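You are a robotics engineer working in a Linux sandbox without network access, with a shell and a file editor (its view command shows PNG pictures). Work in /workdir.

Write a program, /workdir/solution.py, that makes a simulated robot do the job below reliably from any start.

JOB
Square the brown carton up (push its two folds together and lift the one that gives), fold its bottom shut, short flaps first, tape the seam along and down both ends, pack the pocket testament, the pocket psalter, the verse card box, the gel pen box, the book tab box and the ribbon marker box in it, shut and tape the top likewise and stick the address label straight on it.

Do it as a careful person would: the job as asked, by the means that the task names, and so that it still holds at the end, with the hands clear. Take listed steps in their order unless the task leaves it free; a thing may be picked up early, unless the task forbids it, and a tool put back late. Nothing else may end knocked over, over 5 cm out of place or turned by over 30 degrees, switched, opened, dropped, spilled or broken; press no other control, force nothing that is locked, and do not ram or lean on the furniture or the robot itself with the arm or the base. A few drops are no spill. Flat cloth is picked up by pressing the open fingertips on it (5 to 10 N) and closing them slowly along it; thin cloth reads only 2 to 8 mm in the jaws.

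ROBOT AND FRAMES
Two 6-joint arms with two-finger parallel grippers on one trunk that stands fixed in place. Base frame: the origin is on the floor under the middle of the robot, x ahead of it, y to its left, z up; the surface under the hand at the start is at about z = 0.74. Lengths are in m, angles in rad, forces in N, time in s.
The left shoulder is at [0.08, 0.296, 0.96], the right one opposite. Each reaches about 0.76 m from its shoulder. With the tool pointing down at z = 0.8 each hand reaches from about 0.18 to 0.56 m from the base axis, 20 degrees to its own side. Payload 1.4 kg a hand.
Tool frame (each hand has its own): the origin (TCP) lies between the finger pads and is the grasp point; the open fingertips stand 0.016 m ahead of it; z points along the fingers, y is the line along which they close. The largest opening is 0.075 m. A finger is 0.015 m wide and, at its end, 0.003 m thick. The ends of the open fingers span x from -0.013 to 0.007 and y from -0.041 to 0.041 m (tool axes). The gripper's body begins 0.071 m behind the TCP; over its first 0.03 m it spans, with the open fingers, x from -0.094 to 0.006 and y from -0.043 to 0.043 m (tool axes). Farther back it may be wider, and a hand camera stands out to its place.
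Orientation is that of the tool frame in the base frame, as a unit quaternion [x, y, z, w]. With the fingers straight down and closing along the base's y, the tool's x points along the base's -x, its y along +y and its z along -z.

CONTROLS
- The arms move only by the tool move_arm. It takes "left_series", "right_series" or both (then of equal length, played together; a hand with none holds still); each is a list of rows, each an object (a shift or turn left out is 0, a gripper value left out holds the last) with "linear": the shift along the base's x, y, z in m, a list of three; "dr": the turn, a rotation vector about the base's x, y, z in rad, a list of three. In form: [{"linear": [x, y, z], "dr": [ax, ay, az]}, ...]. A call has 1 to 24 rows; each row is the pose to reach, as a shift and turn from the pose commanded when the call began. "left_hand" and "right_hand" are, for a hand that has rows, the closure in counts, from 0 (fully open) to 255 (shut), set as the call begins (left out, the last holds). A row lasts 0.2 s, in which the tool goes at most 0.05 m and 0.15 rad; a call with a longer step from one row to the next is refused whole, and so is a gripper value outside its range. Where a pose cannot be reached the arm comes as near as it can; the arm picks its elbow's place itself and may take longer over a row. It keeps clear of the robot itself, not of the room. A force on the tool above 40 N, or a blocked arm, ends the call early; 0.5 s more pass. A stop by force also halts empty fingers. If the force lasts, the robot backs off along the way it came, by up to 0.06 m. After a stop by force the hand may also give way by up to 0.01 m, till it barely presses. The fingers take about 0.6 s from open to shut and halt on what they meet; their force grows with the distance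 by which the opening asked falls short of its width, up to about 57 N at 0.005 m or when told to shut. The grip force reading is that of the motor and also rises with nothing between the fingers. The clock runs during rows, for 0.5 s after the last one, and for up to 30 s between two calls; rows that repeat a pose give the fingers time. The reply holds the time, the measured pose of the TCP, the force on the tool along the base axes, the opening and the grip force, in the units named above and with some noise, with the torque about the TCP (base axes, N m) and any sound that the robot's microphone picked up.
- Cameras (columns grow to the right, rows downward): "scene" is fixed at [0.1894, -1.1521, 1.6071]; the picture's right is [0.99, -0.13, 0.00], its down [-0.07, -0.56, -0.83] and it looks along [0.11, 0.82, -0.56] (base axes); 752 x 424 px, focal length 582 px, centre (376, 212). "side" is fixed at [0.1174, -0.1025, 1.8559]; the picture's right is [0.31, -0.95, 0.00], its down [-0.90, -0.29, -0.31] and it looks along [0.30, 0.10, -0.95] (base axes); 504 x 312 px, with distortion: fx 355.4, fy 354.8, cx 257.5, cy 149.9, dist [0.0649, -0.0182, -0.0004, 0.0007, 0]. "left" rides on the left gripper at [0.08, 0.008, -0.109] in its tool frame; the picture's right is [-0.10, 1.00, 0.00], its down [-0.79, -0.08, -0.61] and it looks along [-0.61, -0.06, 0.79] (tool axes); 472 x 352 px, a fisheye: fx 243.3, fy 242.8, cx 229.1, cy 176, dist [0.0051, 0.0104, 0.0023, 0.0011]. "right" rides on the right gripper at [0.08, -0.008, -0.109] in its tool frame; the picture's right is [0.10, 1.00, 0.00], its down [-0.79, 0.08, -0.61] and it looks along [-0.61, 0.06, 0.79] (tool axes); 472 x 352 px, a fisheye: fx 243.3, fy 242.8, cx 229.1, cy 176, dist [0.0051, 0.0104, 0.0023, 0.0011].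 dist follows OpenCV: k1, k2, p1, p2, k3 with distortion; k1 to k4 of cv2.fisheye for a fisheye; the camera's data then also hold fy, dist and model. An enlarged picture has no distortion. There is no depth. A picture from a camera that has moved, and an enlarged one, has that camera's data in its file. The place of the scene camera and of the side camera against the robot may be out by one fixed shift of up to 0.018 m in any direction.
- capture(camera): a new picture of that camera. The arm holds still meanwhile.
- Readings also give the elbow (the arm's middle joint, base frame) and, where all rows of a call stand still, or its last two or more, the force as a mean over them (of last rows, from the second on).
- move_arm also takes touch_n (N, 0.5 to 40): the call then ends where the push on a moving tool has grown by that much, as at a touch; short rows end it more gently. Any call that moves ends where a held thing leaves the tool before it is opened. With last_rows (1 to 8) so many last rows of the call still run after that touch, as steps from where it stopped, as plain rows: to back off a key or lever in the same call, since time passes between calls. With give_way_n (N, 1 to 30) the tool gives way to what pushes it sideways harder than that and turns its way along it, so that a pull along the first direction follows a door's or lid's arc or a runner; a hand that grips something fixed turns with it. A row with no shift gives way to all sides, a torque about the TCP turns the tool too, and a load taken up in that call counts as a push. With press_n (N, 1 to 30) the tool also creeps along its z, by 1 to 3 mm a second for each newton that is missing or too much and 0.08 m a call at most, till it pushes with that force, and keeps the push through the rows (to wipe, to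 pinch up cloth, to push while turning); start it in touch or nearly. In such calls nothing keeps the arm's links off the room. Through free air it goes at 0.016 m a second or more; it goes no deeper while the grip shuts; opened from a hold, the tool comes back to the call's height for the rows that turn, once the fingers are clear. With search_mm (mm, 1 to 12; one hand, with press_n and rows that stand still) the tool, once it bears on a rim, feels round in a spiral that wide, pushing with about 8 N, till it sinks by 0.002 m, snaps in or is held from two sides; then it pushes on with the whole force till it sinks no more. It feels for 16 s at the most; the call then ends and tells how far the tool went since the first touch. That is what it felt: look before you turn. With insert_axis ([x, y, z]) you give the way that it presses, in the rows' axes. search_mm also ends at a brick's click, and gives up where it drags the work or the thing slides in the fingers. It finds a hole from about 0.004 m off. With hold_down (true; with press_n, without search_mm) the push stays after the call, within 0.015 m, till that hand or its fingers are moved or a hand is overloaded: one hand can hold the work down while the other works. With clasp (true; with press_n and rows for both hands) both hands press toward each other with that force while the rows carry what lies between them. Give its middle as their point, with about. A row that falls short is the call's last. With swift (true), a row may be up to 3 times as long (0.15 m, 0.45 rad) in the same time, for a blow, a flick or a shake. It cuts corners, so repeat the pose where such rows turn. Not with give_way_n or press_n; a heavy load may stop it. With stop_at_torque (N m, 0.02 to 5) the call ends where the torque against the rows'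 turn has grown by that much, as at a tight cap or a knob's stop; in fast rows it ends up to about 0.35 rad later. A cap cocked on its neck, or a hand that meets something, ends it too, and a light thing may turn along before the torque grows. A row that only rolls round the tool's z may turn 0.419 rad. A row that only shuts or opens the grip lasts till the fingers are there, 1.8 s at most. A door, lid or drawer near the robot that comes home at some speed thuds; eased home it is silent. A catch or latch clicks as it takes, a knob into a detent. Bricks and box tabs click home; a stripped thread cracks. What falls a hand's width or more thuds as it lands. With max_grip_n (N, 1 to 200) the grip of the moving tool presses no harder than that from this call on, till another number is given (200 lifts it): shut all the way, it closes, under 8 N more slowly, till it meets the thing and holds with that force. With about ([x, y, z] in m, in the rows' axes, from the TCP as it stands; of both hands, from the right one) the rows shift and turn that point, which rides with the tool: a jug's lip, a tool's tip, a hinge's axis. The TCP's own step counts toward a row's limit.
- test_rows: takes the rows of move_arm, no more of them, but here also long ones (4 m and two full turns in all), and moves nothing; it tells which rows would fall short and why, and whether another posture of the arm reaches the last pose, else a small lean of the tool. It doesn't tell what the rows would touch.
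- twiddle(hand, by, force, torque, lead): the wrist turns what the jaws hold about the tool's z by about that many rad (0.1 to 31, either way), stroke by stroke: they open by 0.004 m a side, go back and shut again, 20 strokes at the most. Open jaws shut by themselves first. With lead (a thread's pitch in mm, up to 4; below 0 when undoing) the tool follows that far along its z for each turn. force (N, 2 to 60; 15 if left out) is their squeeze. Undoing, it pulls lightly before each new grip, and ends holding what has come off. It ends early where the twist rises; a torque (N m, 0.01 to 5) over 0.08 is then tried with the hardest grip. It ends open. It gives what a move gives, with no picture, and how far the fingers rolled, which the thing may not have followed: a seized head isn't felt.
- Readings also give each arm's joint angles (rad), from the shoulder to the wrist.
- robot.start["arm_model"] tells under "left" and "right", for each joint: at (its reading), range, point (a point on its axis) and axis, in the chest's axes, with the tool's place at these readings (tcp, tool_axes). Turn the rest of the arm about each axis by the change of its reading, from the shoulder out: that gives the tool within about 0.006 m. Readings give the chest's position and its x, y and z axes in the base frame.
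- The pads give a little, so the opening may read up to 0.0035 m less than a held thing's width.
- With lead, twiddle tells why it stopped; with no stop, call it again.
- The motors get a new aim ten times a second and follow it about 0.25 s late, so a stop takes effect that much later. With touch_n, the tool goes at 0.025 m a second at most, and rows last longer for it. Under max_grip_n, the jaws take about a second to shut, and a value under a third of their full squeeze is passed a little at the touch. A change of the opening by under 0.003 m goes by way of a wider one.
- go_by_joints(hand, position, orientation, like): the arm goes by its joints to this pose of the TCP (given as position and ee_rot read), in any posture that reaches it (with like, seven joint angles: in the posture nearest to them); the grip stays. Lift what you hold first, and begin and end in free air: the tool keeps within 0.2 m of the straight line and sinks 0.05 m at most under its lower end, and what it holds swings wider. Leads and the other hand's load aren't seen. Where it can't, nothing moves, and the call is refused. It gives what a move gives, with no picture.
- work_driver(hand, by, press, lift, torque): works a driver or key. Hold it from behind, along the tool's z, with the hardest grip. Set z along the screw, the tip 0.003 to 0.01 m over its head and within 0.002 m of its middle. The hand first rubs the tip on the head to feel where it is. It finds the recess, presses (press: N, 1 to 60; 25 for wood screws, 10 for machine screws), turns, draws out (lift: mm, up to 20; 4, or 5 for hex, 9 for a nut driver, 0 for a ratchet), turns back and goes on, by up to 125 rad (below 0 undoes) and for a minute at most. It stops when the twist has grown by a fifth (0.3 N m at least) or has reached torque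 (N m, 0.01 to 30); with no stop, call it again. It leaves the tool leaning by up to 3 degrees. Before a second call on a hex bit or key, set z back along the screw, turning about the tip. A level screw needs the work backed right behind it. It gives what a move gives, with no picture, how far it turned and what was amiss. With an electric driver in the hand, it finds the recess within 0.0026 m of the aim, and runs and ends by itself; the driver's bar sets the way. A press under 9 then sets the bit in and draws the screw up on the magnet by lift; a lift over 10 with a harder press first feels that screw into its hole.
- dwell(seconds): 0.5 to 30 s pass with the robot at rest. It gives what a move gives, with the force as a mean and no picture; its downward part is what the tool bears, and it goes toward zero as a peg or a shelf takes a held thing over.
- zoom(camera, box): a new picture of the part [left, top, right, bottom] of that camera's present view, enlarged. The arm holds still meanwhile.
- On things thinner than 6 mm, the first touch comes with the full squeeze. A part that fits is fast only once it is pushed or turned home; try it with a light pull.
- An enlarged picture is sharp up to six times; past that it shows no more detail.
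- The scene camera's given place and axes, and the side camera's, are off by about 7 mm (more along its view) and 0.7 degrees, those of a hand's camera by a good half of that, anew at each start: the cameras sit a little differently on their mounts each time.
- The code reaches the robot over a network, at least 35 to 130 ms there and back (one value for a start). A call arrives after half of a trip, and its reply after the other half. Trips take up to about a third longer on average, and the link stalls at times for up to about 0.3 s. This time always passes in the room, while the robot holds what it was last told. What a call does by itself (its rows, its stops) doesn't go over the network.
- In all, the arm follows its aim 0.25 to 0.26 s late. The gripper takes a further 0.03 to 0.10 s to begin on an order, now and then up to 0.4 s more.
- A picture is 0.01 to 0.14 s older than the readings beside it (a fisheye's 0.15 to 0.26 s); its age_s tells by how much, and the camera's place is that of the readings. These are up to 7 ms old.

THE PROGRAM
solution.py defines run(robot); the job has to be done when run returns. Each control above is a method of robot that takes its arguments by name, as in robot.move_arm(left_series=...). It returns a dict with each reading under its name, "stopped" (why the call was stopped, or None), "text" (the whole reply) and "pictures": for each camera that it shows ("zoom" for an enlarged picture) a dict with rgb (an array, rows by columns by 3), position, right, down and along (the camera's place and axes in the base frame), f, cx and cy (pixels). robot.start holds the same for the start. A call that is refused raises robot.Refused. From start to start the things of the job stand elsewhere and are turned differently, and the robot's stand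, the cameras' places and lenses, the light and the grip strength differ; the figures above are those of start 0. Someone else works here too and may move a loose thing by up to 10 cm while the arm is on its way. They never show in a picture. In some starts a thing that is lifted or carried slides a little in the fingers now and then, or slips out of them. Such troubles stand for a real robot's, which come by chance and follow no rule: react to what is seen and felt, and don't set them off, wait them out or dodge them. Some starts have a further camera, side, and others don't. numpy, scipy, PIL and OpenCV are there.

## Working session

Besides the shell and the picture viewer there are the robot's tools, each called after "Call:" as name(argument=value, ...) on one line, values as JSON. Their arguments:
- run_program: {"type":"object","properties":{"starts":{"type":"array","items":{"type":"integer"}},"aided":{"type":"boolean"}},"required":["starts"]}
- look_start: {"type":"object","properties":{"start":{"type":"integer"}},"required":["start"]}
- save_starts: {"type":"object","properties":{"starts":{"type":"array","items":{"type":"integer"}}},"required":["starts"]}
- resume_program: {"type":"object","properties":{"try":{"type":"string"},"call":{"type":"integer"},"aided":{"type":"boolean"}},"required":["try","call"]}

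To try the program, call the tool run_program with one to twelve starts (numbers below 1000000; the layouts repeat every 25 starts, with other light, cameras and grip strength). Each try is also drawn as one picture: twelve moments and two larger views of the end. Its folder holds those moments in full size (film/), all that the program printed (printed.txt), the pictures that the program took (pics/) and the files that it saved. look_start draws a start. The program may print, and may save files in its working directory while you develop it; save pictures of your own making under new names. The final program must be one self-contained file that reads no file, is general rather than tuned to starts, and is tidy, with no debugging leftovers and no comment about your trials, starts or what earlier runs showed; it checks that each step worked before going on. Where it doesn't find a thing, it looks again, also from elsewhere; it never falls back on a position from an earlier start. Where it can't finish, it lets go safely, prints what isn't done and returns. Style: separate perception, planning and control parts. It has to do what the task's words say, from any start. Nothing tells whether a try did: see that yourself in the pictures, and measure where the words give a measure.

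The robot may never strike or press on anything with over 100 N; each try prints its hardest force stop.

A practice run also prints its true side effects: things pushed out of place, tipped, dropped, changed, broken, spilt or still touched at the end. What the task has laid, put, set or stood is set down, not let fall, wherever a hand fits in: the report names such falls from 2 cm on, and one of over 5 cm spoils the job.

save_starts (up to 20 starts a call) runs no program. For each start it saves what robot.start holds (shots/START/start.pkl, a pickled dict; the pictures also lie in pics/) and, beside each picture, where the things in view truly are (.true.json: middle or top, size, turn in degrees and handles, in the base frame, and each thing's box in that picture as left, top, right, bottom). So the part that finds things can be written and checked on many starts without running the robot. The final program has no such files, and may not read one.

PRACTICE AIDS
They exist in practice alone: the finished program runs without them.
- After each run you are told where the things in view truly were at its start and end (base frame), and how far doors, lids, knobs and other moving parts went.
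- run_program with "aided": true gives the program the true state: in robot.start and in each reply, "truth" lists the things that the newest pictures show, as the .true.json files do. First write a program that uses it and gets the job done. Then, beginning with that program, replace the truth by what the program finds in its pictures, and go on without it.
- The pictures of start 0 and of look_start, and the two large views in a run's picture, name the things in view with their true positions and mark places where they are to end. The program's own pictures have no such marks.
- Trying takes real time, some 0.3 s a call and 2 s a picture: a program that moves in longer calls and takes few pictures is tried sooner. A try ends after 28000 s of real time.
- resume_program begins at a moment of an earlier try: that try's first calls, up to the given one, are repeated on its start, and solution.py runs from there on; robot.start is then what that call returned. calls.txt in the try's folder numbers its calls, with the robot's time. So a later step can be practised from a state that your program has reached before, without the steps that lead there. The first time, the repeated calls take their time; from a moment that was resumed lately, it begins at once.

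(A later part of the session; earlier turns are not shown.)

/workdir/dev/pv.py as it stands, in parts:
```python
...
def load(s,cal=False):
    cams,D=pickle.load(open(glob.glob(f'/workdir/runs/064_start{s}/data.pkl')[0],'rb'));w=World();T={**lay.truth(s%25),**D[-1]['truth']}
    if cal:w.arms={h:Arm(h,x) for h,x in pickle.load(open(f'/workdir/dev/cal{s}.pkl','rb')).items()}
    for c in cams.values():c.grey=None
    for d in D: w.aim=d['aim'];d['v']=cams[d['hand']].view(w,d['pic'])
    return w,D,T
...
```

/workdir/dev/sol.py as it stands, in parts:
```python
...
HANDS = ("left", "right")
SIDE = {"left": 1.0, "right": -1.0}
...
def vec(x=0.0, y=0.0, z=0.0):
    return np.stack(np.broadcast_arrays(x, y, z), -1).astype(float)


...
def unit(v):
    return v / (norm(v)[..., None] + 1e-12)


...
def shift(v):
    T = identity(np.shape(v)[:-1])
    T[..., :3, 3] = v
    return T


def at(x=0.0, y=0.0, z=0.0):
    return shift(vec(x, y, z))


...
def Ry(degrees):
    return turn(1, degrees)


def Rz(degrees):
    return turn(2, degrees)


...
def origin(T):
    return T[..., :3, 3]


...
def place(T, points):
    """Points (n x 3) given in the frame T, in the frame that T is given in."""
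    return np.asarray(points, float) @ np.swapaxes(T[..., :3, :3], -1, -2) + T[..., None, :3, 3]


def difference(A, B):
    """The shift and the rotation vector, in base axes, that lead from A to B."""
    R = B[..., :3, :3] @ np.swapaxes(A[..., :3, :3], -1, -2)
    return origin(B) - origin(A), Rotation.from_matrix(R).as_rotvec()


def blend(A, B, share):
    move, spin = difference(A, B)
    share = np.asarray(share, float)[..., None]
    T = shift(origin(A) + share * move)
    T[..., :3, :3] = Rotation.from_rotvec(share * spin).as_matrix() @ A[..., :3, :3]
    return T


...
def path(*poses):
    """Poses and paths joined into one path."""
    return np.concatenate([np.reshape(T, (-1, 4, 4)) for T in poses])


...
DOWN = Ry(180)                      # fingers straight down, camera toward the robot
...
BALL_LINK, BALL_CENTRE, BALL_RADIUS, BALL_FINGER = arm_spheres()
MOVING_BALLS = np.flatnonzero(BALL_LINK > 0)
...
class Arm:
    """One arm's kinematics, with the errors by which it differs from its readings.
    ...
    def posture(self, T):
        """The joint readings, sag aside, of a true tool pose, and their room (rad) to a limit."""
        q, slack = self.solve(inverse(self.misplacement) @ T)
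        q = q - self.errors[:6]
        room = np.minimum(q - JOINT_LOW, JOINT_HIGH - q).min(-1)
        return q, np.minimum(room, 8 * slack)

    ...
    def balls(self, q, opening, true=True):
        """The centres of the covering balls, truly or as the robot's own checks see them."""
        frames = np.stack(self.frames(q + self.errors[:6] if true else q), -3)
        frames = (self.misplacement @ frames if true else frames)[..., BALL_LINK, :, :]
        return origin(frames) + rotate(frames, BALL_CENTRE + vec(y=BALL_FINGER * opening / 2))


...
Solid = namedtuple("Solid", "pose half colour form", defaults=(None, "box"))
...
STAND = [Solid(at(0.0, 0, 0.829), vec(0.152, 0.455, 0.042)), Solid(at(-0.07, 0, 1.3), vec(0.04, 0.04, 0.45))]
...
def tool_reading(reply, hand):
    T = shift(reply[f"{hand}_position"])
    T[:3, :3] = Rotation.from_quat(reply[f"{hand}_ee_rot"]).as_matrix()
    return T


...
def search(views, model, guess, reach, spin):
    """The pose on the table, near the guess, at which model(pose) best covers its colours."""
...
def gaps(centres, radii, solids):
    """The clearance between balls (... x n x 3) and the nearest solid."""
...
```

```bash
cd /workdir && sed -n 1,125p src/52_plan_carton.py
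```

```text
# ======================================================================================
# Planning: squaring, tumbling and shutting the carton
# ======================================================================================

WORK_X, WORK_Y = (0.385, 0.385, 0.40, 0.43), -0.05      # the best place, by the carton's tumbles
LEFT_FOLD, RIGHT_FOLD = 0.114, -0.256
CLASP, LIGHT_CLASP = 11.0, 8.0      # the lighter one cannot buckle the carton while it is open
STEEPEST_CONE = 38                  # at more, the fingers' slippery struts bear on the wall, not their tips
FLAP_PUSH = 9.5
FLANKS = {"left": (-0.69, 0.17, -0.7), "right": (0, -0.15, -0.99)}     # in the tool frame
ROOF = 48                           # the angle at which folded long flaps come to rest
OVERFOLD = 153                      # a flap bent this far springs back to level


def wall_corner(angle):
    """Where the right fold is (y, z) when the short walls stand at that angle."""
    return -0.108 - 0.15 * cos(angle), 0.003 + 0.15 * sin(angle)


def brace(ground, pitch, y=LEFT_FOLD, z=0.0, lean=33):
    """The left hand's shut fingers, set on the table against the left fold."""
    return ground @ at(0, y, z + 0.005 * sin(pitch)) @ Rx(-lean) @ Ry(-pitch) @ DOWN @ at(y=0.002) @ FROM_TIP


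def prop(ground, pitch, y, z, lean=-5):
    """The right hand's shut fingers against the right fold."""
    return ground @ at(0, y, z + 0.005 * abs(sin(pitch))) @ Rx(lean) @ Ry(-pitch) @ DOWN @ at(y=-0.003) @ FROM_TIP


def plan_crack(world, squeeze):
    """Push the folds together with that force while lifting the right one; then work the creases.

    The flat carton gives only to a push at the height of its hinges. So the fingertips feel for
    the table first, and the right hand leans onto its tip as soon as it is clear of the tape gun.
    """
    ground, (left, right) = world.carton.ground, world.arms.values()
    work = dict(touch=("table",), ignore=("carton",))
    felt = dict(feel=dict.fromkeys(HANDS), **work)

    def build(left_pitch, right_pitch, left_x, right_x):
        on_left = partial(brace, ground @ at(left_x), left_pitch)
        on_right = partial(prop, ground @ at(right_x), right_pitch)

        def beside(left_z, right_z):
            return {"left": on_left(LEFT_FOLD + 0.012, left_z, 15), "right": on_right(RIGHT_FOLD - 0.013, right_z)}

        def pushing(right_tool, force, left_z=0.001):
            force = np.asarray(force, float)
            left_tool = on_left(z=np.full(force.shape, left_z))
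            push = unit(origin(left_tool @ shift(TIP)) - origin(right_tool @ shift(TIP))) * force[..., None]
            return {"left": left.pressing(left_tool, -push * (1, 1, 0) - vec(z=np.minimum(force, 2))),
                    "right": right.pressing(right_tool, push)}

        flat = on_right(RIGHT_FOLD, 0.009)
        lifted = on_right(RIGHT_FOLD + 0.002, 0.049, [-5, 20, 20])
        angle = np.r_[20:76:5, 70:29:-10]
        arc = on_right(*wall_corner(angle), np.interp(angle, [20, 75], [20, 10]))
        creasing = np.r_[np.interp(angle[:12], [20, 30, 50], [squeeze, 13, 5]), [1] * 5]
        table = {hand: tip_contact(tool, vec(z=1), 0.008) for hand, tool in beside(0, 0).items()}
        folds = {hand: tip_contact(tool, rotate(ground, vec(y=1)), 0.013) for hand, tool in pushing(flat, 0).items()}
        return {"hover": Move(beside(0.05, 0.05), opening=dict.fromkeys(HANDS, 0.0)),
                "lower": Move(beside(0.008, 0.008), 0.02, **work),
                "feel": Move(beside(-0.002, -0.001), 0.004, 1, feel=table, **work),
                "rise": Move(beside(0.004, 0.009), **felt),
                "meet": Move(pushing(flat, 0, 0.004), 0.004, **felt),
                "brace": Move(pushing(flat, 0), 0.004, 1, **felt),
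                "load": Move(pushing(flat, 7), 0.008, feel=folds, **work),
                "lift": Move(pushing(lifted, [9, 9, squeeze]), 0.008, 1, **felt),
                "crease": Move(pushing(arc, creasing), 0.014, **felt),
                "free": Move({"left": on_left([0.118, 0.125], np.array([0.005, 0.05]), 25),
                              "right": shift(rotate(ground, vec(0, -0.015, [0, 0.05]))) @ arc[-1]}, **work)}

    return Planner(world).tune(build, left_pitch=(0, 0, 12), right_pitch=(0, -10, 20),
                               left_x=(0, -0.03, 0.025), right_x=(0, -0.03, 0.025))


def plan_raise(world):
    """Straddle the lifted fold and carry it past upright, so that it springs back square."""
    start, (left, right) = world.carton.ground, world.arms.values()
    first = world.carton.wall
    work = dict(touch=("table",), ignore=("carton",))

    def build(y, left_pitch, right_pitch):
        end = on_table(start[0, 3], y)

        def fork(ground, angle, roll, lift=0.0, back=0.0):
            fold_y, fold_z = wall_corner(angle)
            return (ground @ at(0, fold_y + 0.043 - back, fold_z + 0.002 + lift) @ Rx(roll) @ Ry(-right_pitch)
                    @ DOWN @ at(-0.004, -0.025) @ FROM_TIP)

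        def over(angle, down, sideways=0.0):
            tool = fork(end, angle, np.interp(angle, [100, 135], [25, 10]))
            return {"right": right.pressing(tool, vec(0, sideways, -down))}

        up = np.linspace(first, 100, 24)
        ground = blend(start, end, np.interp(up, [55, 92], [0, 1]))
        lift = np.interp(up, [45, 55, 92, 100], [0, 0.008, 0.008, 0])
        push = rotate(ground, vec(y=np.interp(up, [30, 50, 90], [2, 6, 4])))
        carry = fork(ground, up, 25, 0.005 + lift, np.interp(up, [60, 90], [-0.008, 0]))
        on, back = np.arange(103, 137, 3), np.arange(135, 89, -5)
        return {"hover": Move({"left": brace(start, left_pitch, 0.125, 0.05),
                               "right": fork(start, first, 25, 0.04, 0.01)},
                              opening={"left": 0.0, "right": 0.05}, **work),
                "lower": Move({"left": brace(start, left_pitch, z=0.012),
                               "right": fork(start, first, 25, 0.005, 0.01)}, 0.02, **work),
                "brace": Move({"left": brace(start, left_pitch)}, 0.004, **work),
                "raise": Move({"left": left.pressing(brace(ground, left_pitch, z=lift), -push),
                               "right": right.pressing(carry, push)}, 0.01, 1, **work),
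                "pin": Move(over(101, 13, 2.5), 0.005, 1, **work),
                "clear": Move({"left": at(0, [0.015, 0.05, 0.16], [0.015, 0.1, 0.14])
                               @ brace(end, left_pitch)}, **work),
                "over": Move(over(on, np.interp(on, [100, 135], [13, 10]),
                                  np.interp(on, [100, 120], [2.5, 0])), 0.012, 22, **work),
                "back": Move(over(back, np.interp(back, [90, 135], [1, 5])), 0.015, **work),
                "free": Move({"right": at(0, [-0.02, -0.1], 0.045) @ over(90, 0)["right"]}, 0.015, **work)}

    low, high = world.zone[3] - 0.08, world.zone[3] - 0.01
    return Planner(world).tune(build, y=(np.clip(WORK_Y, low + 0.02, high - 0.02), low, high),
                               left_pitch=(0, 0, 25), right_pitch=(10, 5, 25))


def work_place(world, tumbles):
    """The ranges of x, y and yaw in which the hands and the tape gun reach all of the carton."""
    slack = np.array([0, -1, 1]) * (1 if tumbles % 2 else 3)
    x = np.clip(np.clip(WORK_X[tumbles], *world.zone[:2]) + 0.015 * slack, *world.zone[:2])
```

```bash
cd /workdir && for s in 403 405 412; do W=150 tools/log 'plan crack|crack.(lift|crease)' $s 089; done; W=170 tools/log . 412 089 | awk '/step 1 call/,/step 2 call/' | grep -v crack | cut -c1-150; echo; for s in 403 405; do W=190 tools/log . $s 089 | tail -32 | head -16; done
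```

```text
 plan crack .46 6.2s left_pitch=2.02 right_pitch=13.1 left_x=-0.0206 right_x=-0.0246 feel:r.free[0]=0.46(finger/gun)
 #94 crack.lift l:e[-13 33 -25] F[-2 17 5] r:e[15 -41 -19] F[4 -18 2] | carton[0.321,-0.052,0.742] y-88.0 t0 lw=17 gun[0.356,-0.388,0.769] y1.0 t0
 #95 crack.crease l:e[0 2 0] F[3 3 1] r:e[0 -4 -1] F[0 -1 4] | carton[0.321,-0.052,0.742] y-87.0 t0 lw=29 gun[0.356,-0.388,0.769] y1.0 t0
 plan crack .16 6.2s left_pitch=0 right_pitch=20 left_x=-3.42e-06 right_x=-0.03 lower:r.free[0]=0.18(finger/gun) feel:r.free[0]=0.16(finger/gun)
 #97 crack.lift l:e[-19 31 -26] F[-8 20 1] r:e[25 -39 -15] F[6 -16 4] | carton[0.387,-0.011,0.742] y-75.0 t0 lw=17 gun[0.472,-0.317,0.769] y-4.0 t0
 #98 crack.crease l:e[0 2 0] F[3 3 2] r:e[-1 -4 1] F[0 -1 3] | carton[0.387,-0.012,0.742] y-75.0 t0 lw=30 gun[0.472,-0.317,0.769] y-4.0 t0
 plan crack .16 6.0s left_pitch=12 right_pitch=0.742 left_x=-0.03 right_x=0.025 brace:l.free[0]=0.16(finger/testament) crease:l.free[12]=0.17(finger/t
 #93 crack.lift l:e[-19 25 -24] F[-11 15 5] r:e[21 -39 -17] F[9 -15 3] | carton[0.386,0.091,0.742] y-77.0 t0 lw=17 gun[0.425,-0.261,0.769] y3.0 t0
 #94 crack.crease l:e[-1 0 1] F[-5 3 6] r:e[2 -4 0] F[-7 -2 2] | carton[0.385,0.09,0.742] y-76.0 t0 lw=30 gun[0.425,-0.261,0.769] y3.0 t0
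== step 1 call 80 185s cpu 16 square the carton
 *86 stayed True q .86@1 0s
 *101 carton 390,91,15 t0 w24 true 1,1,0 t0 w24 q .98 .97 1s
 plan raise .06 5.9s y=0.0186 left_pitch=25 right_pitch=10 brace:l.free[0]=0.06(finger/testament)
 *107 stayed True q .79@1 0s
 #108 raise.lower l:e[0 0 0] F[-1 1 4] r:e[0 -1 2] F[0 0 2] | carton[0.385,0.09,0.742] y-76.0 t0 lw=24
 #109 raise.brace l:e[1 -3 6] F[0 0 3] | carton[0.387,0.081,0.742] y-76.0 t0 lw=23 gun[0.425,-0.261,0.769] y3.0 t0
stopped in row 3 (left hand): the force on the tool passed its limit at 40 N (the readings are from after the stop); the commanded pose is now the mea
 *121 carton 393,82,14 t0 w24 true 2,1,0 t0 w23 q .48 .97 .54 1s
square the carton: the walls have sprung back
 plan raise .30 4.5s y=0.0184 left_pitch=11.1 right_pitch=9.78 brace:l.free[0]=0.30(finger/testament)
 *131 stayed True q .81@2 0s
 #132 raise.lower l:e[-1 -1 0] F[1 1 3] r:e[1 -1 1] F[-1 0 2] | carton[0.387,0.081,0.742] y-76.0 t0 lw=23 gun[0.425,-0.261,0.769] y3.0 t0
 #133 raise.brace l:e[-1 -1 3] F[-5 4 12] | carton[0.387,0.081,0.742] y-76.0 t0 lw=23 gun[0.425,-0.261,0.769] y3.0 t0
 #135 raise.raise l:e[-2 6 -1] F[-6 8 8] r:e[-2 -12 -5] F[-6 -8 0] | carton[0.387,0.012,0.745] y-90.0 t1 lw=105
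 #136 raise.pin r:e[5 10 10] F[-2 -1 10] | carton[0.385,0.001,0.746] y-90.0 t2 lw=115
 #137 raise.clear l:e[-2 1 1] F[-6 -3 0] | carton[0.385,0.001,0.742] y-91.0 t0
 #139 raise.over r:e[1 1 15] F[-1 -9 21] | carton[0.385,0.021,0.742] y-90.0 t0
 #140 raise.back r:e[-1 8 3] F[-1 2 3] | carton[0.384,0.021,0.742] y-90.0 t0 lw=98
 #141 raise.free r:e[1 0 -1] F[2 0 0] | carton[0.384,0.021,0.742] y-90.0 t0 gun[0.425,-0.261,0.769] y3.0 t0
 *147 carton 390,21,0 t0 w90 true 1,-1,0 t0 w91 q .85 .14 .87 1s
== step 2 call 147 331s cpu 36 stand it bottom up

 *401 item 250,303,60 true -1,0,-1 q .98 0s
 plan pick .54 .1s pitch=30 roll=4 hover:l.free[0]=0.59(cam/stand) lower:l.free[0]=0.54(cam/stand)
 plan pick .54 .1s pitch=30 roll=4 hover:l.free[0]=0.59(cam/stand) lower:l.free[0]=0.54(cam/stand)
 *404 sights True true -1,-4,-1 q .48 0s
 plan pick .52 .1s pitch=30 roll=4 hover:l.free[0]=0.58(cam/stand) lower:l.free[0]=0.52(cam/stand)
 #406 pick.lower l:e[0 -1 35] F[-1 2 2] | carton[0.451,-0.063,0.792] y-90.0 t90 psalter[0.243,0.303,0.749] y-29.0 t0
 #407 None l:e[1 0 35] F[-1 -1 0] w=0.0 | carton[0.451,-0.063,0.792] y-90.0 t90 psalter[0.243,0.303,0.749] y-29.0 t0
 #408 None l:e[1 0 35] F[0 -1 0] w=0.0747 | carton[0.451,-0.063,0.792] y-90.0 t90 psalter[0.243,0.303,0.749] y-29.0 t0
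pack the goods: the fingers have missed
 *419 carton 378,-61,0 t3 w84 -0/1/6/-7 true -3,2,0 t3 w88 1/0/1/-0 q .71 0s
 *425 packed False q 0s
 *428 item 249,303,61 true -1,0,0 q .98 0s
 plan pick .55 .1s pitch=30 roll=4 hover:l.free[0]=0.60(cam/stand) lower:l.free[0]=0.55(cam/stand)
 plan pick .55 .1s pitch=30 roll=4 hover:l.free[0]=0.60(cam/stand) lower:l.free[0]=0.55(cam/stand)
 *431 sights True true -1,-4,-1 q .48 0s
 plan pick .50 .1s pitch=30 roll=4 hover:l.free[0]=0.55(cam/stand) lower:l.free[0]=0.50(cam/stand)
 *347 item 303,235,19 true 1,1,-1 q .97 0s
 plan pick .30 .1s pitch=30 roll=4 hover:l.free[0]=0.32(cam/stand) lower:l.free[0]=0.30(cam/stand)
 plan pick .30 .1s pitch=30 roll=4 hover:l.free[0]=0.32(cam/stand) lower:l.free[0]=0.30(cam/stand)
 *350 sights True true 1,0,-1 q .59 0s
 plan pick .26 .1s pitch=30 roll=4 hover:l.free[0]=0.28(cam/stand) lower:l.free[0]=0.26(cam/stand)
 #352 pick.lower l:e[-1 1 41] F[-1 1 4] | carton[0.507,-0.021,0.792] y-87.0 t90 testament[0.305,0.236,0.752] y109.0 t0
 #353 None l:e[0 1 41] F[1 0 0] w=0.0006 | carton[0.507,-0.021,0.792] y-87.0 t90 testament[0.305,0.236,0.752] y109.0 t0
 #354 None l:e[0 1 41] F[0 0 0] w=0.0747 | carton[0.507,-0.021,0.792] y-87.0 t90 testament[0.305,0.236,0.752] y109.0 t0
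pack the goods: the fingers have missed
 *365 carton 428,-26,3 t3 w87 0/0/0/0 true 0,0,0 t3 w88 0/0/1/-0 q .86 0s
 *371 packed False q 0s
 *374 item 303,235,19 true 2,1,-1 q .98 0s
 plan pick .32 .1s pitch=30 roll=4 hover:l.free[0]=0.34(cam/stand) lower:l.free[0]=0.32(cam/stand)
 plan pick .32 .1s pitch=30 roll=4 hover:l.free[0]=0.34(cam/stand) lower:l.free[0]=0.32(cam/stand)
 *377 sights True true 1,0,0 q .58 0s
 plan pick .28 .1s pitch=30 roll=4 hover:l.free[0]=0.29(cam/stand) lower:l.free[0]=0.28(cam/stand)
```

```bash
cd /workdir && cat src/56_plan_goods.py
```

```text
# ======================================================================================
# Planning: the goods and the label
# ======================================================================================

# The goods in the order of packing, each with the x of its pile at the carton's right end.
PILES = {"pocket testament": -0.030, "gel pen box": 0.036, "pocket psalter": -0.030,
         "ribbon marker box": 0.036, "verse card box": -0.030, "book tab box": 0.036}
PILE_Y = -0.052
FLOOR = 0.008                       # the carton's floor over the table
TIP_HEIGHT = 0.008                  # of the fingertips over the underside of what they hold


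def pile_height(world, name):
    """How high the goods in the carton reach over its floor where that item is to lie."""
    spot = [(PILES[name], PILE_Y, 0)]
    tops = [berth[2, 3] + ITEMS[other][2] for other, berth in world.packed.items()
            if np.all(np.abs(place(inverse(berth), spot)[0, :2]) < np.array(ITEMS[other][:2]) / 2 + 0.015)]
    return max(tops, default=FLOOR) - FLOOR


def item_grip(name, pitch, roll):
    """The tool in the item's frame, leaning so that hand and camera fit into the carton."""
    along = max(0.012, ITEMS[name][0] / 2 - 0.035)
    return at(along, 0, TIP_HEIGHT) @ Rx(roll) @ Ry(-pitch) @ DOWN @ FROM_TIP


def plan_pick(world, name, rounds=60):
    planner, opening = Planner(world), min(FULL_OPENING, ITEMS[name][1] + 0.022)
    work = dict(touch=("table", *world.items), ignore=(name,))

    def tuned(ground):
        def build(pitch, roll):
            tool = ground @ item_grip(name, pitch, roll)
            return {"hover": Move({"left": at(z=0.05) @ tool}, opening={"left": opening}),
                    "lower": Move({"left": tool}, 0.015, 1, **work)}

        return planner.tune(build, rounds, pitch=(35, 30, 40), roll=(0, -4, 4))

    return max((tuned(world.items[name] @ Rz(yaw)) for yaw in (0, 180)), key=lambda plan: plan.room)


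def within_reach(world, name):
    return plan_pick(world, name).room > 0.3


def drag_goal(world, name):
    """The nearest place with a free way to it at which an item can be picked up, or None."""
    ground = world.items[name]
    others = [s for key, group in world.obstacles().items() if key not in (name, "table") for s in group]
    balls, radii = filling_balls(item_solids(name, ground))
    needed = min(0.008, gaps(balls, radii, others).min() - 0.001)
    for length in np.arange(0.03, 0.26, 0.025):
        for bearing in range(0, 360, 20):
            way = length * vec(cos(bearing), sin(bearing))
            goal = shift(way) @ ground
            inward = way @ (vec(0.46, 0.28, TABLE) - origin(ground)) > 0
            swept = balls + np.linspace(0, way, 12)[:, None]
            if inward and gaps(swept, radii, others).min() >= needed:
                if plan_pick(replace(world, items={**world.items, name: goal}), name, 0).room > 0.9:
                    return shift(way + 0.006 * unit(way)) @ ground
    return None


def next_item(world):
    """An item that can be picked up or drawn near, if possible one for the lower pile."""
    names = sorted((name for name in PILES if name in world.items),
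                   key=lambda name: round(pile_height(world, name) / 0.022))
    return next((name for name in names if within_reach(world, name) or drag_goal(world, name) is not None),
                names[0])


def plan_drag(world, name, goal):
    """Hook the fingertips behind an item and draw it over the table."""
    ground, arm = world.items[name], world.arms["left"]
    way = origin(goal) - origin(ground)
    sides = [ground @ Rz(90 * k) @ at(ITEMS[name][k % 2] / 2) for k in range(4)]
    side = min(sides, key=lambda side: side[:3, 0] @ way)
    work = dict(touch=("table", *world.items), ignore=(name,))

    def build(pitch, yaw, roll):
        def fingers(pull, z, force):
            tool = (shift(pull * unit(way)) @ side @ at(0.014, 0, z) @ Rz(yaw) @ Ry(-pitch) @ DOWN @ Rz(roll)
                    @ FROM_TIP)
            return {"left": arm.pressing(tool, vec(z=-force))}

        length = norm(way) + 0.008
        return {"hover": Move(fingers(0, 0.06, 0), opening={"left": 0.022 * max(cos(2 * roll), 0)}),
                "hook": Move(fingers(0, 0.008, 1), 0.01, 1, **work),
                "draw": Move(fingers(length, 0.008, 1.5), 0.01, 1, **work),
                "free": Move(fingers(length - 0.005, 0.06, 0), 0.015, **work)}

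    return Planner(world).tune(build, 400, pitch=(30, 0, 66), yaw=(0, -60, 60), roll=(0, -110, 110))


def plan_stow(world, name, grip):
    """Lower the held item on its pile, the hand leaning away from the nearer long wall."""
    length, width = ITEMS[name][:2]
    pile_x = PILES[name]
    height = pile_height(world, name)
    floor = world.carton.ground @ at(z=FLOOR + height)
    nearest_end = length / 2 - HALF_LENGTH + 0.008
    inside = dict(touch=("carton", "table", "packed"))

    def build(y, lean, entry_x, entry_y, entry_lean):
        def tool(x, y, z, lean):
            return floor @ at(x, y, z + abs(sin(lean)) * width / 2) @ Ry(-lean) @ Rz(-90) @ grip

        lean *= np.sign(pile_x)
        rim = 2 * LONG_HINGE + FLAP - height
        way = blend(tool(entry_x, y + entry_y, rim + 0.025, entry_lean), tool(pile_x, y, 0.03, lean),
                    np.linspace(0, 1, 9))
        return {"hover": Move({"left": way[0]}, **inside),
                "enter": Move({"left": way[1:]}, 0.02, **inside),
                "land": Move({"left": tool(pile_x, y, 0.002, lean)}, 0.007, 1, **inside),
                "free": Move({"left": way[::-1]}, 0.03, opening={"left": width + 0.007}, **inside)}

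    plan = Planner(world).tune(build, y=(max(PILE_Y, nearest_end), nearest_end, -0.02), lean=(10, 0, 18),
                               entry_x=(pile_x / 3, -0.03, 0.03), entry_y=(0.005, 0, 0.04),
                               entry_lean=(5, -10, 25))
    return plan, at(pile_x, plan.values["y"], FLOOR + height) @ Rz(90)


def label_spot(world):
    """The middle of the long flap that is better to reach."""
    mouth = world.carton.mouth
    return mouth @ at(0.039 * np.sign(0.4 - mouth[0, 3]))


def label_grip(yaw, along=0.0, across=0.0, pitch=0.0):
    """The tool in the frame of the label, whose free end it pinches from above and below."""
    return at(along - 0.03, across) @ Rz(yaw) @ Ry(pitch - 90) @ Rz(-90) @ DOWN @ FROM_TIP


def laying(spot, pinch, back, z):
    """The right hand, with the label sloping down from it to the spot; pinch: the arguments of label_grip."""
    yaw, along, across = pinch
    slope = spot @ at(0, along - 0.03 - np.asarray(back), z) @ Rx(-32 / cos(yaw)) @ Rz(90)
    return {"right": slope @ label_grip(yaw, 0.03, across)}


def plan_peel(world):
    """Pinch the label's free end and lift it off the feeder."""
    work = dict(touch=("feeder", "carton"))

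    def build(pitch, yaw):
        def pinch(x, z):
            return {"right": world.feeder @ Rz(yaw) @ at(x, 0, z) @ Rz(-yaw) @ label_grip(yaw, pitch=pitch)}

        return {"hover": Move(pinch(-0.04, 0.04), opening={"right": 0.031}),
                "enter": Move(pinch([-0.04, 0], 0), 0.01, 2, **work),
                "peel": Move(pinch([0, 0.01, 0, 0], [0.02, 0.045, 0.08, 0.13]), 0.006, **work),
                "later": Move(laying(label_spot(world), (yaw, 0, 0), [0, 0.055], [0.09, 0.045]), **work)}

    planner = Planner(world)
    plans = (planner.tune(build, pitch=(30, 25, 48), yaw=(0, *yaws)) for yaws in ((-40, 0), (0, 40)))
    return max(plans, key=lambda plan: plan.room)


def on_label(world, spot, lean, forward, along, z, force):
    """The left hand's parted fingertips across the label."""
    tool = spot @ at(0, along, z) @ Rz(forward) @ Rx(-lean) @ Rz(-90) @ DOWN @ FROM_TIP
    return {"left": world.arms["left"].pressing(tool, vec(z=-np.asarray(force)))}


def plan_label(world, pinch):
    """Lay the label along a long flap, far end first; the left hand pins that end."""
    spot, work = label_spot(world), dict(touch=("carton",))
    lay = partial(laying, spot, pinch)

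    def build(lean, forward):
        press = partial(on_label, world, spot, lean, forward)
        return {"hover": Move({**lay(-0.015, 0.09), **press(0.13, 0.06, 0)}, opening={"left": 0.036}),
                "lay": Move(lay([-0.015, -0.005, 0], [0.045, 0.025, 0.005]), 0.007, 1, **work),
                "pin": Move(press(0.036, [0.03, 0.003], [0, 9]), 0.01, 1, **work),
                "open": Move(lay(0, 0.016), rest=3, opening={"right": 0.025}, **work),
                "out": Move(lay([0.045, 0.055, 0.075], [0.025, 0.045, 0.07]), 0.008, **work),
                "free": Move(press(0.036, [0.015, 0.06], 0), 0.015, **work)}

    return Planner(world).tune(build, lean=(45, 30, 60), forward=(0, -10, 30))


def plan_dab(world, label):
    """Press the label on all along its length."""
    places = np.linspace(0.04, -0.04, 5)

    def build(lean, forward):
        press = partial(on_label, world, label @ Rz(-90), lean, forward)
        dabs = path(*(press(along, [0.018, 0.003, 0.003, 0.018], [0, 10, 10, 0])["left"] for along in places))
        return {"hover": Move(press(places[0], 0.05, 0), opening={"left": 0.036}),
                "dab": Move({"left": dabs}, 0.009, touch=("carton",)),
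                "free": Move(press(places[-1], 0.06, 0), touch=("carton",))}

    return Planner(world).tune(build, lean=(45, 30, 60), forward=(0, -10, 30))
```

```bash
cd /workdir && sed -n '400,408p' runs/089_start403/calls.txt | cut -c1-400; ls runs/089_start403 | grep -v -E '^(see|snap)'; python3 - <<'E'
import pickle,sys,glob
sys.path.insert(0,'dev');import sol
for f in sorted(glob.glob('runs/089_start403/see_04[0-1]*')):
    d=pickle.load(open(f,'rb'));w=pickle.loads(d['after']);print(f[-25:],(sol.origin(w.aim['left'])-d['reply']['left_position']).round(3))
E
```

```text
400 951.6 s dwell
401 951.7 s zoom
402 956.5 s move_arm
403 957.6 s dwell
404 957.8 s zoom
405 958.9 s move_arm
406 960.0 s move_arm
407 965.2 s move_arm
408 966.9 s move_arm
calls.txt
film
film.png
log.txt
pics
printed.txt
solution.py
v01_setback409.png
v02_setback436.png
v03_setback463.png
03/see_0401_find_item.pkl [-0.002  0.001  0.   ]
rt403/see_0404_sights.pkl [ 0.     0.001 -0.001]
/see_0419_find_carton.pkl [-0.    -0.001  0.001]
```

```bash
cd /workdir && cat src/20_arm.py; grep -n -A4 "^STAND" src/30_things.py
```

```text
# ======================================================================================
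# Models: the arms
# ======================================================================================

DOWN = Ry(180)                      # fingers straight down, camera toward the robot
TIP = vec(z=0.015)                  # the fingertips in the tool frame
FROM_TIP = shift(-TIP)
FULL_OPENING = 0.075

JOINT_LOW = np.array([-2.583, -1.536, -1.536, -1.536, -1.536, -2.059])
JOINT_HIGH = np.array([2.583, 2.059, 1.483, 1.536, 1.536, 2.059])
JOINT_STIFFNESS = np.array([280, 280, 280, 13.5, 13.5, 12.0])          # N m / rad
JOINT_FLEX = np.radians([0, 0.045, 0, 0.5, 0.7, 0])                    # unread, per N m
JOINT_PLAY = np.radians([0, 0.25, 0.1, 0.1, 0.1, 0])
LINK_MASSES = ((1, (0, 0, 0.13), 1.4), (2, (0.12, 0, 0.05), 1.0), (3, (0.05, 0, 0.02), 0.45),
               (4, (0.03, 0, 0), 0.4), (5, (0.08, 0, 0), 0.6))
LINK_OFFSETS = (at(0.02), at(z=0.264), at(0.245, 0, 0.06), at(0.074))
FLANGE = at(0.1663, 0, -0.044) @ Ry(90)


def arm_spheres():
    """Balls that cover an arm: link, centre, radius and the finger (-1, 0, 1) they ride on."""
    rods = [(0, (0, 0, -0.04), (0.01, 0, 0), 0.052, 2, 0),
            (1, (0, 0, 0.05), (0, 0, 0.264), 0.042, 5, 0),
            (2, (0.05, 0, 0.06), (0.245, 0, 0.06), 0.038, 6, 0),
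            (3, (0.03, 0, 0.04), (0.03, 0, 0.04), 0.034, 1, 0),
            (3, (0.074, 0, 0.055), (0.074, 0, 0), 0.035, 3, 0),
            (6, (-0.044, 0, -0.14), (-0.044, 0, -0.1), 0.031, 3, 0),
            (6, (-0.083, -0.035, -0.08), (-0.083, 0.035, -0.08), 0.012, 4, 0),
            (6, (-0.005, -0.035, -0.08), (-0.005, 0.035, -0.08), 0.012, 4, 0),
            (6, (0.01, 0, -0.125), (0.06, 0, -0.125), 0.008, 4, 0),
            (6, (0.088, 0, -0.119), (0.088, 0, -0.119), 0.02, 1, 0)]
    for s in (-1, 1):
        rods += [(6, (0, s * 0.002, 0.011), (-0.002, s * 0.008, -0.022), 0.004, 4, s),
                 (6, (-0.004, s * 0.009, -0.036), (-0.004, s * 0.017, -0.06), 0.008, 3, s),
                 (6, (-0.02, s * 0.003, -0.006), (-0.078, s * 0.016, -0.062), 0.006, 5, s)]
    balls = [(link, centre, radius, finger) for link, a, b, radius, count, finger in rods
             for centre in np.linspace(a, b, count)]
    return [np.array(column) for column in zip(*balls)]


BALL_LINK, BALL_CENTRE, BALL_RADIUS, BALL_FINGER = arm_spheres()
MOVING_BALLS = np.flatnonzero(BALL_LINK > 0)
BODY_BALLS = np.flatnonzero((BALL_LINK > 0) & ((BALL_FINGER == 0) | (BALL_CENTRE[:, 2] < -0.03)))
LIMB_BALLS = np.flatnonzero(BALL_LINK <= 2)[:-1]
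TOOL_BALLS = np.flatnonzero(BALL_LINK == 6)[3:]


class Arm:
    """One arm's kinematics, with the errors by which it differs from its readings.

    errors: six joint offsets, the twist of the arm's foot and the twist of its camera.
    """

    ERROR_SPREAD = np.r_[np.radians([1, 1, 1, 3, 3, 3]), [0.012] * 3, np.radians([0.6, 0.6, 0.01]),
                         [0.004] * 3, np.radians([0.4] * 3)]

    def __init__(self, hand, errors=np.zeros(18)):
        self.hand = hand
        self.errors = errors
        self.foot = at(0.06, 0.3 * SIDE[hand], 0.96)
        self.misplacement = self.foot @ twist(errors[6:12]) @ inverse(self.foot)
        self.camera_twist = twist(errors[12:])

    def frames(self, q):
        """The nominal frames of the six links and of the tool."""
        a = np.degrees(np.moveaxis(q, -1, 0))
        frames = [self.foot @ Rz(a[0])]
        for offset, joint in zip(LINK_OFFSETS, (Ry(a[1]), Ry(a[2]), Ry(a[3]), Rz(-a[4]))):
            frames.append(frames[-1] @ offset @ joint)
        frames.append(frames[-1] @ Rx(a[5]))
        return frames + [frames[-1] @ FLANGE]

    def solve(self, T):
        """Nominal joint angles for a tool pose, and the reach that is left (negative: too far)."""
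        wrist = inverse(self.foot) @ T @ inverse(FLANGE)
        x, y, z = np.moveaxis(origin(wrist), -1, 0)
        q1 = np.arctan2(y, x)
        M = Rz(-np.degrees(q1)) @ wrist
        q5 = -np.arcsin(np.clip(M[..., 1, 0], -1, 1))
        pitch = np.arctan2(-M[..., 2, 0], M[..., 0, 0])
        q6 = np.arctan2(-M[..., 1, 2], M[..., 1, 1])
        out, up = np.hypot(x, y) - 0.02 - 0.074 * np.cos(pitch), z + 0.074 * np.sin(pitch)
        upper, fore, span = 0.264, np.hypot(0.245, 0.06), np.hypot(out, up)
        bend = np.arccos(np.clip((span ** 2 - upper ** 2 - fore ** 2) / (2 * upper * fore), -1, 1))
        q2 = np.arctan2(out, up) - np.arctan2(fore * np.sin(bend), upper + fore * np.cos(bend))
        q3 = bend - np.arctan2(0.245, 0.06)
        q4 = (pitch - q2 - q3 + np.pi) % (2 * np.pi) - np.pi
        return np.stack([q1, q2, q3, q4, q5, q6], -1), upper + fore - span

    @staticmethod
    def torques(frames, link, point, force):
        """The joint torques of a force (base axes) at a point of a link."""
        spot = origin(frames[link]) + rotate(frames[link], point)
        torque = np.zeros(spot.shape[:-1] + (6,))
        for joint, (axis, sign) in enumerate(((2, 1), (1, 1), (1, 1), (1, 1), (2, -1), (0, 1))):
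            if joint <= link:
                moment = np.cross(spot - origin(frames[joint]), force)
                torque[..., joint] = sign * (frames[joint][..., :3, axis] * moment).sum(-1)
        return torque

    def sag(self, q):
        """How far the arm's weight bends the joints beyond their readings."""
        frames = self.frames(q)
        load = sum(self.torques(frames, link, centre, (0, 0, -9.81 * mass))
                   for link, centre, mass in LINK_MASSES)
        return JOINT_FLEX * load + JOINT_PLAY * np.tanh(load / 0.05)

    def tool(self, q, sag=None):
        """Where the tool truly is when the joints read q."""
        sag = self.sag(q) if sag is None else sag
        return self.misplacement @ self.frames(q + self.errors[:6] + sag)[-1]

    def posture(self, T):
        """The joint readings, sag aside, of a true tool pose, and their room (rad) to a limit."""
        q, slack = self.solve(inverse(self.misplacement) @ T)
        q = q - self.errors[:6]
        room = np.minimum(q - JOINT_LOW, JOINT_HIGH - q).min(-1)
        return q, np.minimum(room, 8 * slack)

    def true(self, reading):
        return self.tool(self.solve(reading)[0])

    def reading(self, T):
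        """The pose to command so that the tool truly gets to T, within the joints' ranges."""
        q = self.posture(T)[0]
        q = np.clip(q - self.sag(q), JOINT_LOW + 0.01, JOINT_HIGH - 0.01)
        q[..., 2] = np.maximum(q[..., 2], -1.15)
        return self.frames(q)[-1]

    def pressing(self, T, force, point=TIP):
        """The pose to aim at so that the soft arm, held up at T, exerts the force there."""
        q = self.solve(inverse(self.misplacement) @ T)[0]
        frames = self.frames(q)
        bent = self.frames(q + self.torques(frames, 6, point, force) / JOINT_STIFFNESS)
        return T @ inverse(frames[-1]) @ bent[-1]

    def balls(self, q, opening, true=True):
        """The centres of the covering balls, truly or as the robot's own checks see them."""
        frames = np.stack(self.frames(q + self.errors[:6] if true else q), -3)
        frames = (self.misplacement @ frames if true else frames)[..., BALL_LINK, :, :]
        return origin(frames) + rotate(frames, BALL_CENTRE + vec(y=BALL_FINGER * opening / 2))
140:STAND = [Solid(at(0.0, 0, 0.829), vec(0.152, 0.455, 0.042)), Solid(at(-0.07, 0, 1.3), vec(0.04, 0.04, 0.45))]
141-
142-
143-def fixed_solids(flat):
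144-    """The table, and a slanted keep-out zone behind the flat carton, where the sheet leans."""
```

```bash
cd /workdir && cat > solution.py <<'E'
import sys; sys.path.insert(0,'/workdir/dev')
import pickle,re
from sol import *
def run(robot):
    out=[];log=open('log.txt','w')
    cur={h:tool_reading(robot.start,h) for h in HANDS}
    def test(h,P):
        rows=[{"linear":m.tolist(),"dr":s.tolist()} for m,s in zip(*difference(cur[h],P))]
        try: return robot.test_rows(**{h+'_series':rows})['text']
        except robot.Refused as e: return 'refused '+str(e)
    w=pickle.loads(pickle.load(open('/workdir/runs/089_start403/see_0404_sights.pkl','rb'))['after'])
    print(test('left',at(z=-np.arange(12)*.005)@w.aim['left']),file=log)
    rng=np.random.default_rng(1)
    while len(out)<260:
        h=HANDS[len(out)%2];a=Arm(h);s=SIDE[h]
        T=at(rng.uniform(.2,.33),s*rng.uniform(-.05,.5),rng.uniform(.745,.9))@Rz(rng.uniform(-90,90))@Ry(-rng.uniform(-10,70))@DOWN@Rz(rng.choice([0,1])*rng.uniform(-110,110))
        d=unit(vec(rng.random(),0,rng.random()))
        P=shift(np.linspace(.12,-.06,46)[:,None]*d)@T
        q,room=a.posture(P);g=gaps(a.balls(q,.075,true=False),BALL_RADIUS,STAND)[:,MOVING_BALLS].min(1)
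        k=np.argmax(g<.03)
        if k==0 or (g[k:k+20]>-.012).all() or room[k:k+20].min()<.08: continue
        P=P[k:k+20]
        t=test(h,P);out.append((h,P,t))
        if len(out)<4: print(t,file=log)
    pickle.dump(out,open('probe.pkl','wb'))
E
```

```text
(no output)
```

Call:
run_program(starts=[403], aided=true)

```text
start 403: the program ran to its end; ended at 40 s after 261 calls; force stops 0; side effects: none; picture: runs/090_start403/film.png
truly, at the start (base frame, m): brown carton middle [0.32, -0.058, 0.742], turned -87.0 degrees; pocket testament middle [0.248, 0.171, 0.752], turned 7.0 degrees; brown carton inside top [0.276, -0.06, 0.818], turned -87.0 degrees; pocket psalter middle [0.243, 0.303, 0.749], turned -29.0 degrees; verse card box middle [0.373, 0.131, 0.752], turned -111.0 degrees; gel pen box middle [0.478, 0.249, 0.751], turned -177.0 degrees; book tab box middle [0.366, 0.241, 0.75], turned 45.0 degrees; ribbon marker box middle [0.595, 0.188, 0.75], turned 12.0 degrees; address label middle [0.255, -0.53, 0.815], turned -88.0 degrees; brown carton left bottom flap middle [0.233, -0.028, 0.748], turned to 0.0 degrees (shut 90.0, open 0.0); brown carton front bottom flap middle [0.232, -0.063, 0.742], turned to 0.0 degrees (shut 90.0, open 0.0); brown carton left wall middle [0.318, -0.023, 0.748], turned to 2.0 degrees (shut 90.0, open 0.0); brown carton back bottom flap middle [0.24, -0.212, 0.751], turned to 0.0 degrees (shut 90.0, open 0.0); brown carton back wall middle [0.329, -0.207, 0.751], turned to 178.0 degrees (shut 90.0, open 0.0); brown carton left top flap middle [0.403, -0.018, 0.748], turned to 0.0 degrees (shut 90.0, open 0.0); brown carton front top flap middle [0.409, -0.052, 0.742], turned to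 0.0 degrees (shut 90.0, open 0.0)
truly, at the end (base frame, m): brown carton middle [0.32, -0.058, 0.742], turned -87.0 degrees; pocket testament middle [0.248, 0.171, 0.752], turned 7.0 degrees; brown carton inside top [0.276, -0.06, 0.818], turned -87.0 degrees; pocket psalter middle [0.243, 0.303, 0.749], turned -29.0 degrees; verse card box middle [0.373, 0.131, 0.752], turned -111.0 degrees; gel pen box middle [0.478, 0.249, 0.751], turned -177.0 degrees; book tab box middle [0.366, 0.241, 0.75], turned 45.0 degrees; ribbon marker box middle [0.595, 0.188, 0.75], turned 12.0 degrees; address label middle [0.255, -0.53, 0.815], turned -88.0 degrees; brown carton left bottom flap middle [0.233, -0.028, 0.748], turned to 0.0 degrees (shut 90.0, open 0.0); brown carton front bottom flap middle [0.232, -0.063, 0.742], turned to 0.0 degrees (shut 90.0, open 0.0); brown carton left wall middle [0.318, -0.023, 0.748], turned to 2.0 degrees (shut 90.0, open 0.0); brown carton back bottom flap middle [0.24, -0.212, 0.751], turned to 0.0 degrees (shut 90.0, open 0.0); brown carton back wall middle [0.329, -0.207, 0.751], turned to 178.0 degrees (shut 90.0, open 0.0); brown carton left top flap middle [0.403, -0.018, 0.748], turned to 0.0 degrees (shut 90.0, open 0.0); brown carton front top flap middle [0.409, -0.052, 0.742], turned to 0.0 degrees (shut 90.0, open 0.0)
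truly, parts that move: brown carton left bottom flap turns from 90 (shut) to 0 (open) degrees: 0 at the start, 0 to 0 on the way, 0 at the end; brown carton front bottom flap turns from 90 (shut) to 0 (open) degrees: 0 at the start, 0 to 0 on the way, 0 at the end; brown carton left wall turns from 90 (shut) to 0 (open) degrees: 2 at the start, 2 to 2 on the way, 2 at the end; brown carton back bottom flap turns from 90 (shut) to 0 (open) degrees: 0 at the start, 0 to 0 on the way, 0 at the end; brown carton back wall turns from 90 (shut) to 0 (open) degrees: 178 at the start, 178 to 178 on the way, 178 at the end; brown carton left top flap turns from 90 (shut) to 0 (open) degrees: 0 at the start, 0 to 0 on the way, 0 at the end; brown carton front top flap turns from 90 (shut) to 0 (open) degrees: 0 at the start, 0 to 0 on the way, 0 at the end
```

```bash
cd /workdir && cut -c1-500 runs/090_start403/log.txt | head -12
```

```text
left hand would fall short: row 5, 6, 7, 8, 9, 10, 11, 12 (row 5: the arm would meet the robot's body; short by 0.005 m and 0.0 rad; no clear posture reaches the last pose from here; it does with the tool turned by [-0.227, 0.122, 0.035] rad about the base axes)
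left hand would fall short: row 12, 13, 14, 15, 16, 17, 18, 19, 20 (row 12: the arm would meet the robot's body; short by 0.004 m and 0.0 rad; no clear posture reaches the last pose from here; it does with the tool turned by [-0.262, -0.035, -0.017] rad about the base axes)
right hand would fall short: row 13, 14, 15, 16, 17, 18, 19, 20 (row 13: the arm would meet the robot's body; short by 0.007 m and 0.0 rad; no clear posture reaches the last pose from here; it does with the tool turned by [-0.192, 0.192, 0.0] rad about the base axes)
every row is in reach
```

```bash
cd /workdir && cat > dev/xstand.py <<'E'
from sol import *
import pickle,re
D=pickle.load(open('/workdir/runs/090_start403/probe.pkl','rb'))
R=[]
for h,P,t in D:
    a=Arm(h);q=a.posture(P)[0];G=gaps(a.balls(q,.075,true=False),BALL_RADIUS,STAND);G[:,BALL_LINK==0]=1
    m=re.search(r'\(row (\d+): ([^;]*);',t)
    if m and 'body' not in m[2]: continue
    k=int(m[1])-1 if m else None
    R.append((h,P,k))
    if k is not None: R[-1]+=(G[k].min(),G[k].argmin(),a.balls(q,.075,true=False)[k,G[k].argmin()])
print(len(R),sum(r[2] is None for r in R),sum(r[2]==0 for r in R))
from collections import defaultdict
B=defaultdict(list)
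for r in R:
    if r[2] is not None:B[r[4]].append(r[3])
for b,v in sorted(B.items()):print(b,BALL_CENTRE[b].round(3),len(v),np.percentile(v,[0,25,50,75,100]).round(3))
cam=max(B,key=lambda b:len(B[b]))
for r in sorted([r for r in R if r[2] is not None and r[4]==cam],key=lambda r:-r[3])[::6]:print(r[0][0],r[2],round(r[3],3),r[5].round(3))
w=pickle.loads(pickle.load(open('/workdir/runs/089_start403/see_0404_sights.pkl','rb'))['after'])
T=at(z=-.016)@w.aim['left'];a=Arm('left');b=a.balls(a.posture(path(T))[0],.075,true=False);G=gaps(b,BALL_RADIUS,STAND)[0];G[BALL_LINK==0]=1;print(G.min(),G.argmin(),b[0,G.argmin()])
pickle.dump(R,open('/tmp/R.pkl','wb'))
E
tools/py dev/xstand.py
```

```text
228 23 6
16 [0.074 0.    0.   ] 1 [0.03 0.03 0.03 0.03 0.03]
17 [-0.044  0.    -0.14 ] 1 [0.007 0.007 0.007 0.007 0.007]
18 [-0.044  0.    -0.12 ] 2 [-0.001 -0.001 -0.001 -0.001 -0.001]
20 [-0.083 -0.035 -0.08 ] 1 [0.014 0.014 0.014 0.014 0.014]
24 [-0.005 -0.035 -0.08 ] 1 [0.003 0.003 0.003 0.003 0.003]
29 [ 0.027  0.    -0.125] 1 [-0.008 -0.008 -0.008 -0.008 -0.008]
31 [ 0.06   0.    -0.125] 1 [-0.001 -0.001 -0.001 -0.001 -0.001]
32 [ 0.088  0.    -0.119] 145 [-0.028 -0.021 -0.01   0.002  0.03 ]
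33 [ 0.    -0.002  0.011] 2 [-0.011 -0.008 -0.006 -0.003 -0.   ]
34 [-0.001 -0.004 -0.   ] 1 [0.004 0.004 0.004 0.004 0.004]
36 [-0.002 -0.008 -0.022] 2 [0.004 0.005 0.005 0.005 0.006]
37 [-0.004 -0.009 -0.036] 1 [0.003 0.003 0.003 0.003 0.003]
38 [-0.004 -0.013 -0.048] 4 [-0.009 -0.003  0.001  0.002  0.003]
39 [-0.004 -0.017 -0.06 ] 8 [-0.008  0.004  0.009  0.011  0.014]
41 [-0.034 -0.006 -0.02 ] 1 [-0.008 -0.008 -0.008 -0.008 -0.008]
44 [-0.078 -0.016 -0.062] 2 [-0.003  0.001  0.006  0.01   0.014]
45 [0.    0.002 0.011] 1 [0.013 0.013 0.013 0.013 0.013]
46 [-0.001  0.004 -0.   ] 3 [0.001 0.005 0.008 0.008 0.009]
47 [-0.001  0.006 -0.011] 1 [0.003 0.003 0.003 0.003 0.003]
48 [-0.002  0.008 -0.022] 2 [0.    0.007 0.015 0.022 0.029]
49 [-0.004  0.009 -0.036] 3 [0.001 0.002 0.003 0.006 0.008]
50 [-0.004  0.013 -0.048] 3 [-0.002  0.001  0.004  0.017  0.029]
51 [-0.004  0.017 -0.06 ] 15 [0.003 0.008 0.009 0.01  0.013]
53 [-0.034  0.006 -0.02 ] 1 [-0.002 -0.002 -0.002 -0.002 -0.002]
55 [-0.064  0.013 -0.048] 1 [-0.005 -0.005 -0.005 -0.005 -0.005]
56 [-0.078  0.016 -0.062] 1 [0.004 0.004 0.004 0.004 0.004]
r 0 0.03 [ 0.108 -0.37   0.921]
l 5 0.011 [0.183 0.278 0.843]
r 6 0.009 [ 0.181 -0.058  0.831]
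r 10 0.007 [ 0.143 -0.347  0.898]
r 7 0.004 [0.176 0.076 0.86 ]
r 6 0.003 [ 0.175 -0.105  0.847]
l 7 0.002 [0.174 0.193 0.837]
l 7 0.0 [0.172 0.156 0.861]
r 8 -0.002 [ 0.17  -0.386  0.793]
l 12 -0.003 [0.167 0.157 0.878]
l 9 -0.006 [0.166 0.415 0.847]
r 10 -0.009 [ 0.163 -0.102  0.87 ]
l 10 -0.01 [0.162 0.154 0.863]
r 12 -0.011 [ 0.161 -0.187  0.868]
r 12 -0.014 [ 0.158 -0.177  0.864]
l 11 -0.017 [0.097 0.123 0.874]
r 13 -0.019 [ 0.153 -0.07   0.865]
r 13 -0.02 [0.083 0.009 0.871]
r 19 -0.021 [ 0.105 -0.02   0.87 ]
l 15 -0.022 [0.139 0.429 0.869]
l 14 -0.023 [0.144 0.279 0.868]
r 15 -0.024 [ 0.139 -0.078  0.867]
r 14 -0.024 [ 0.147 -0.253  0.867]
r 13 -0.025 [ 0.119 -0.079  0.866]
l 17 -0.028 [0.102 0.007 0.863]
0.013600733876513772 32 [0.18560073 0.19136224 0.85698942]
```

```bash
cd /workdir && cat > dev/xstand2.py <<'E'
from sol import *
import pickle
R=[r for r in pickle.load(open('/tmp/R.pkl','rb')) if r[2] and r[4]==32]
T=np.array([blend(r[1][r[2]-1],r[1][r[2]],np.array([.5]))[0] for r in R]);S=np.array([SIDE[r[0]] for r in R])
def f(x):
    c=np.array([place(t,[[x[0],x[1]*s,x[2]]])[0] for t,s in zip(T,S)])
    return gaps(c[None],x[3],[Solid(at(0,0,(x[4]+x[5])/2),vec(x[6],x[7],(x[4]-x[5])/2))])[0]
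r=least_squares(f,[.088,0,-.119,.02,.86,.79,.152,.455],loss='soft_l1',f_scale=.002)
print(r.x.round(4),np.percentile(f(r.x),[0,5,25,50,75,95,100]).round(4))
for i in np.argsort(-abs(f(r.x)))[:8]:print(round(f(r.x)[i],3),R[i][0],R[i][2],R[i][5].round(3),T[i][:3,2].round(2))
E
tools/py dev/xstand2.py
```

```text
[ 0.0842  0.0087 -0.1194  0.0219  0.85    0.8052  0.1579  0.4545] [-0.0106 -0.0032 -0.0014 -0.0001  0.0015  0.014   0.0266]
0.027 right 10 [ 0.143 -0.347  0.898] [-0.09 -0.08 -0.99]
0.024 left 10 [0.118 0.161 0.893] [ 0.33 -0.34 -0.88]
0.02 right 10 [ 0.109 -0.236  0.882] [ 0.75 -0.36 -0.55]
0.016 left 10 [0.092 0.201 0.883] [ 0.32  0.14 -0.94]
0.016 left 9 [0.11  0.241 0.884] [ 0.41 -0.27 -0.87]
0.015 left 7 [0.165 0.221 0.885] [ 0.01  0.01 -1.  ]
0.015 right 9 [ 0.109 -0.227  0.882] [ 0.51  0.26 -0.82]
0.014 left 12 [0.167 0.157 0.878] [ 0.04 -0.06 -1.  ]
```

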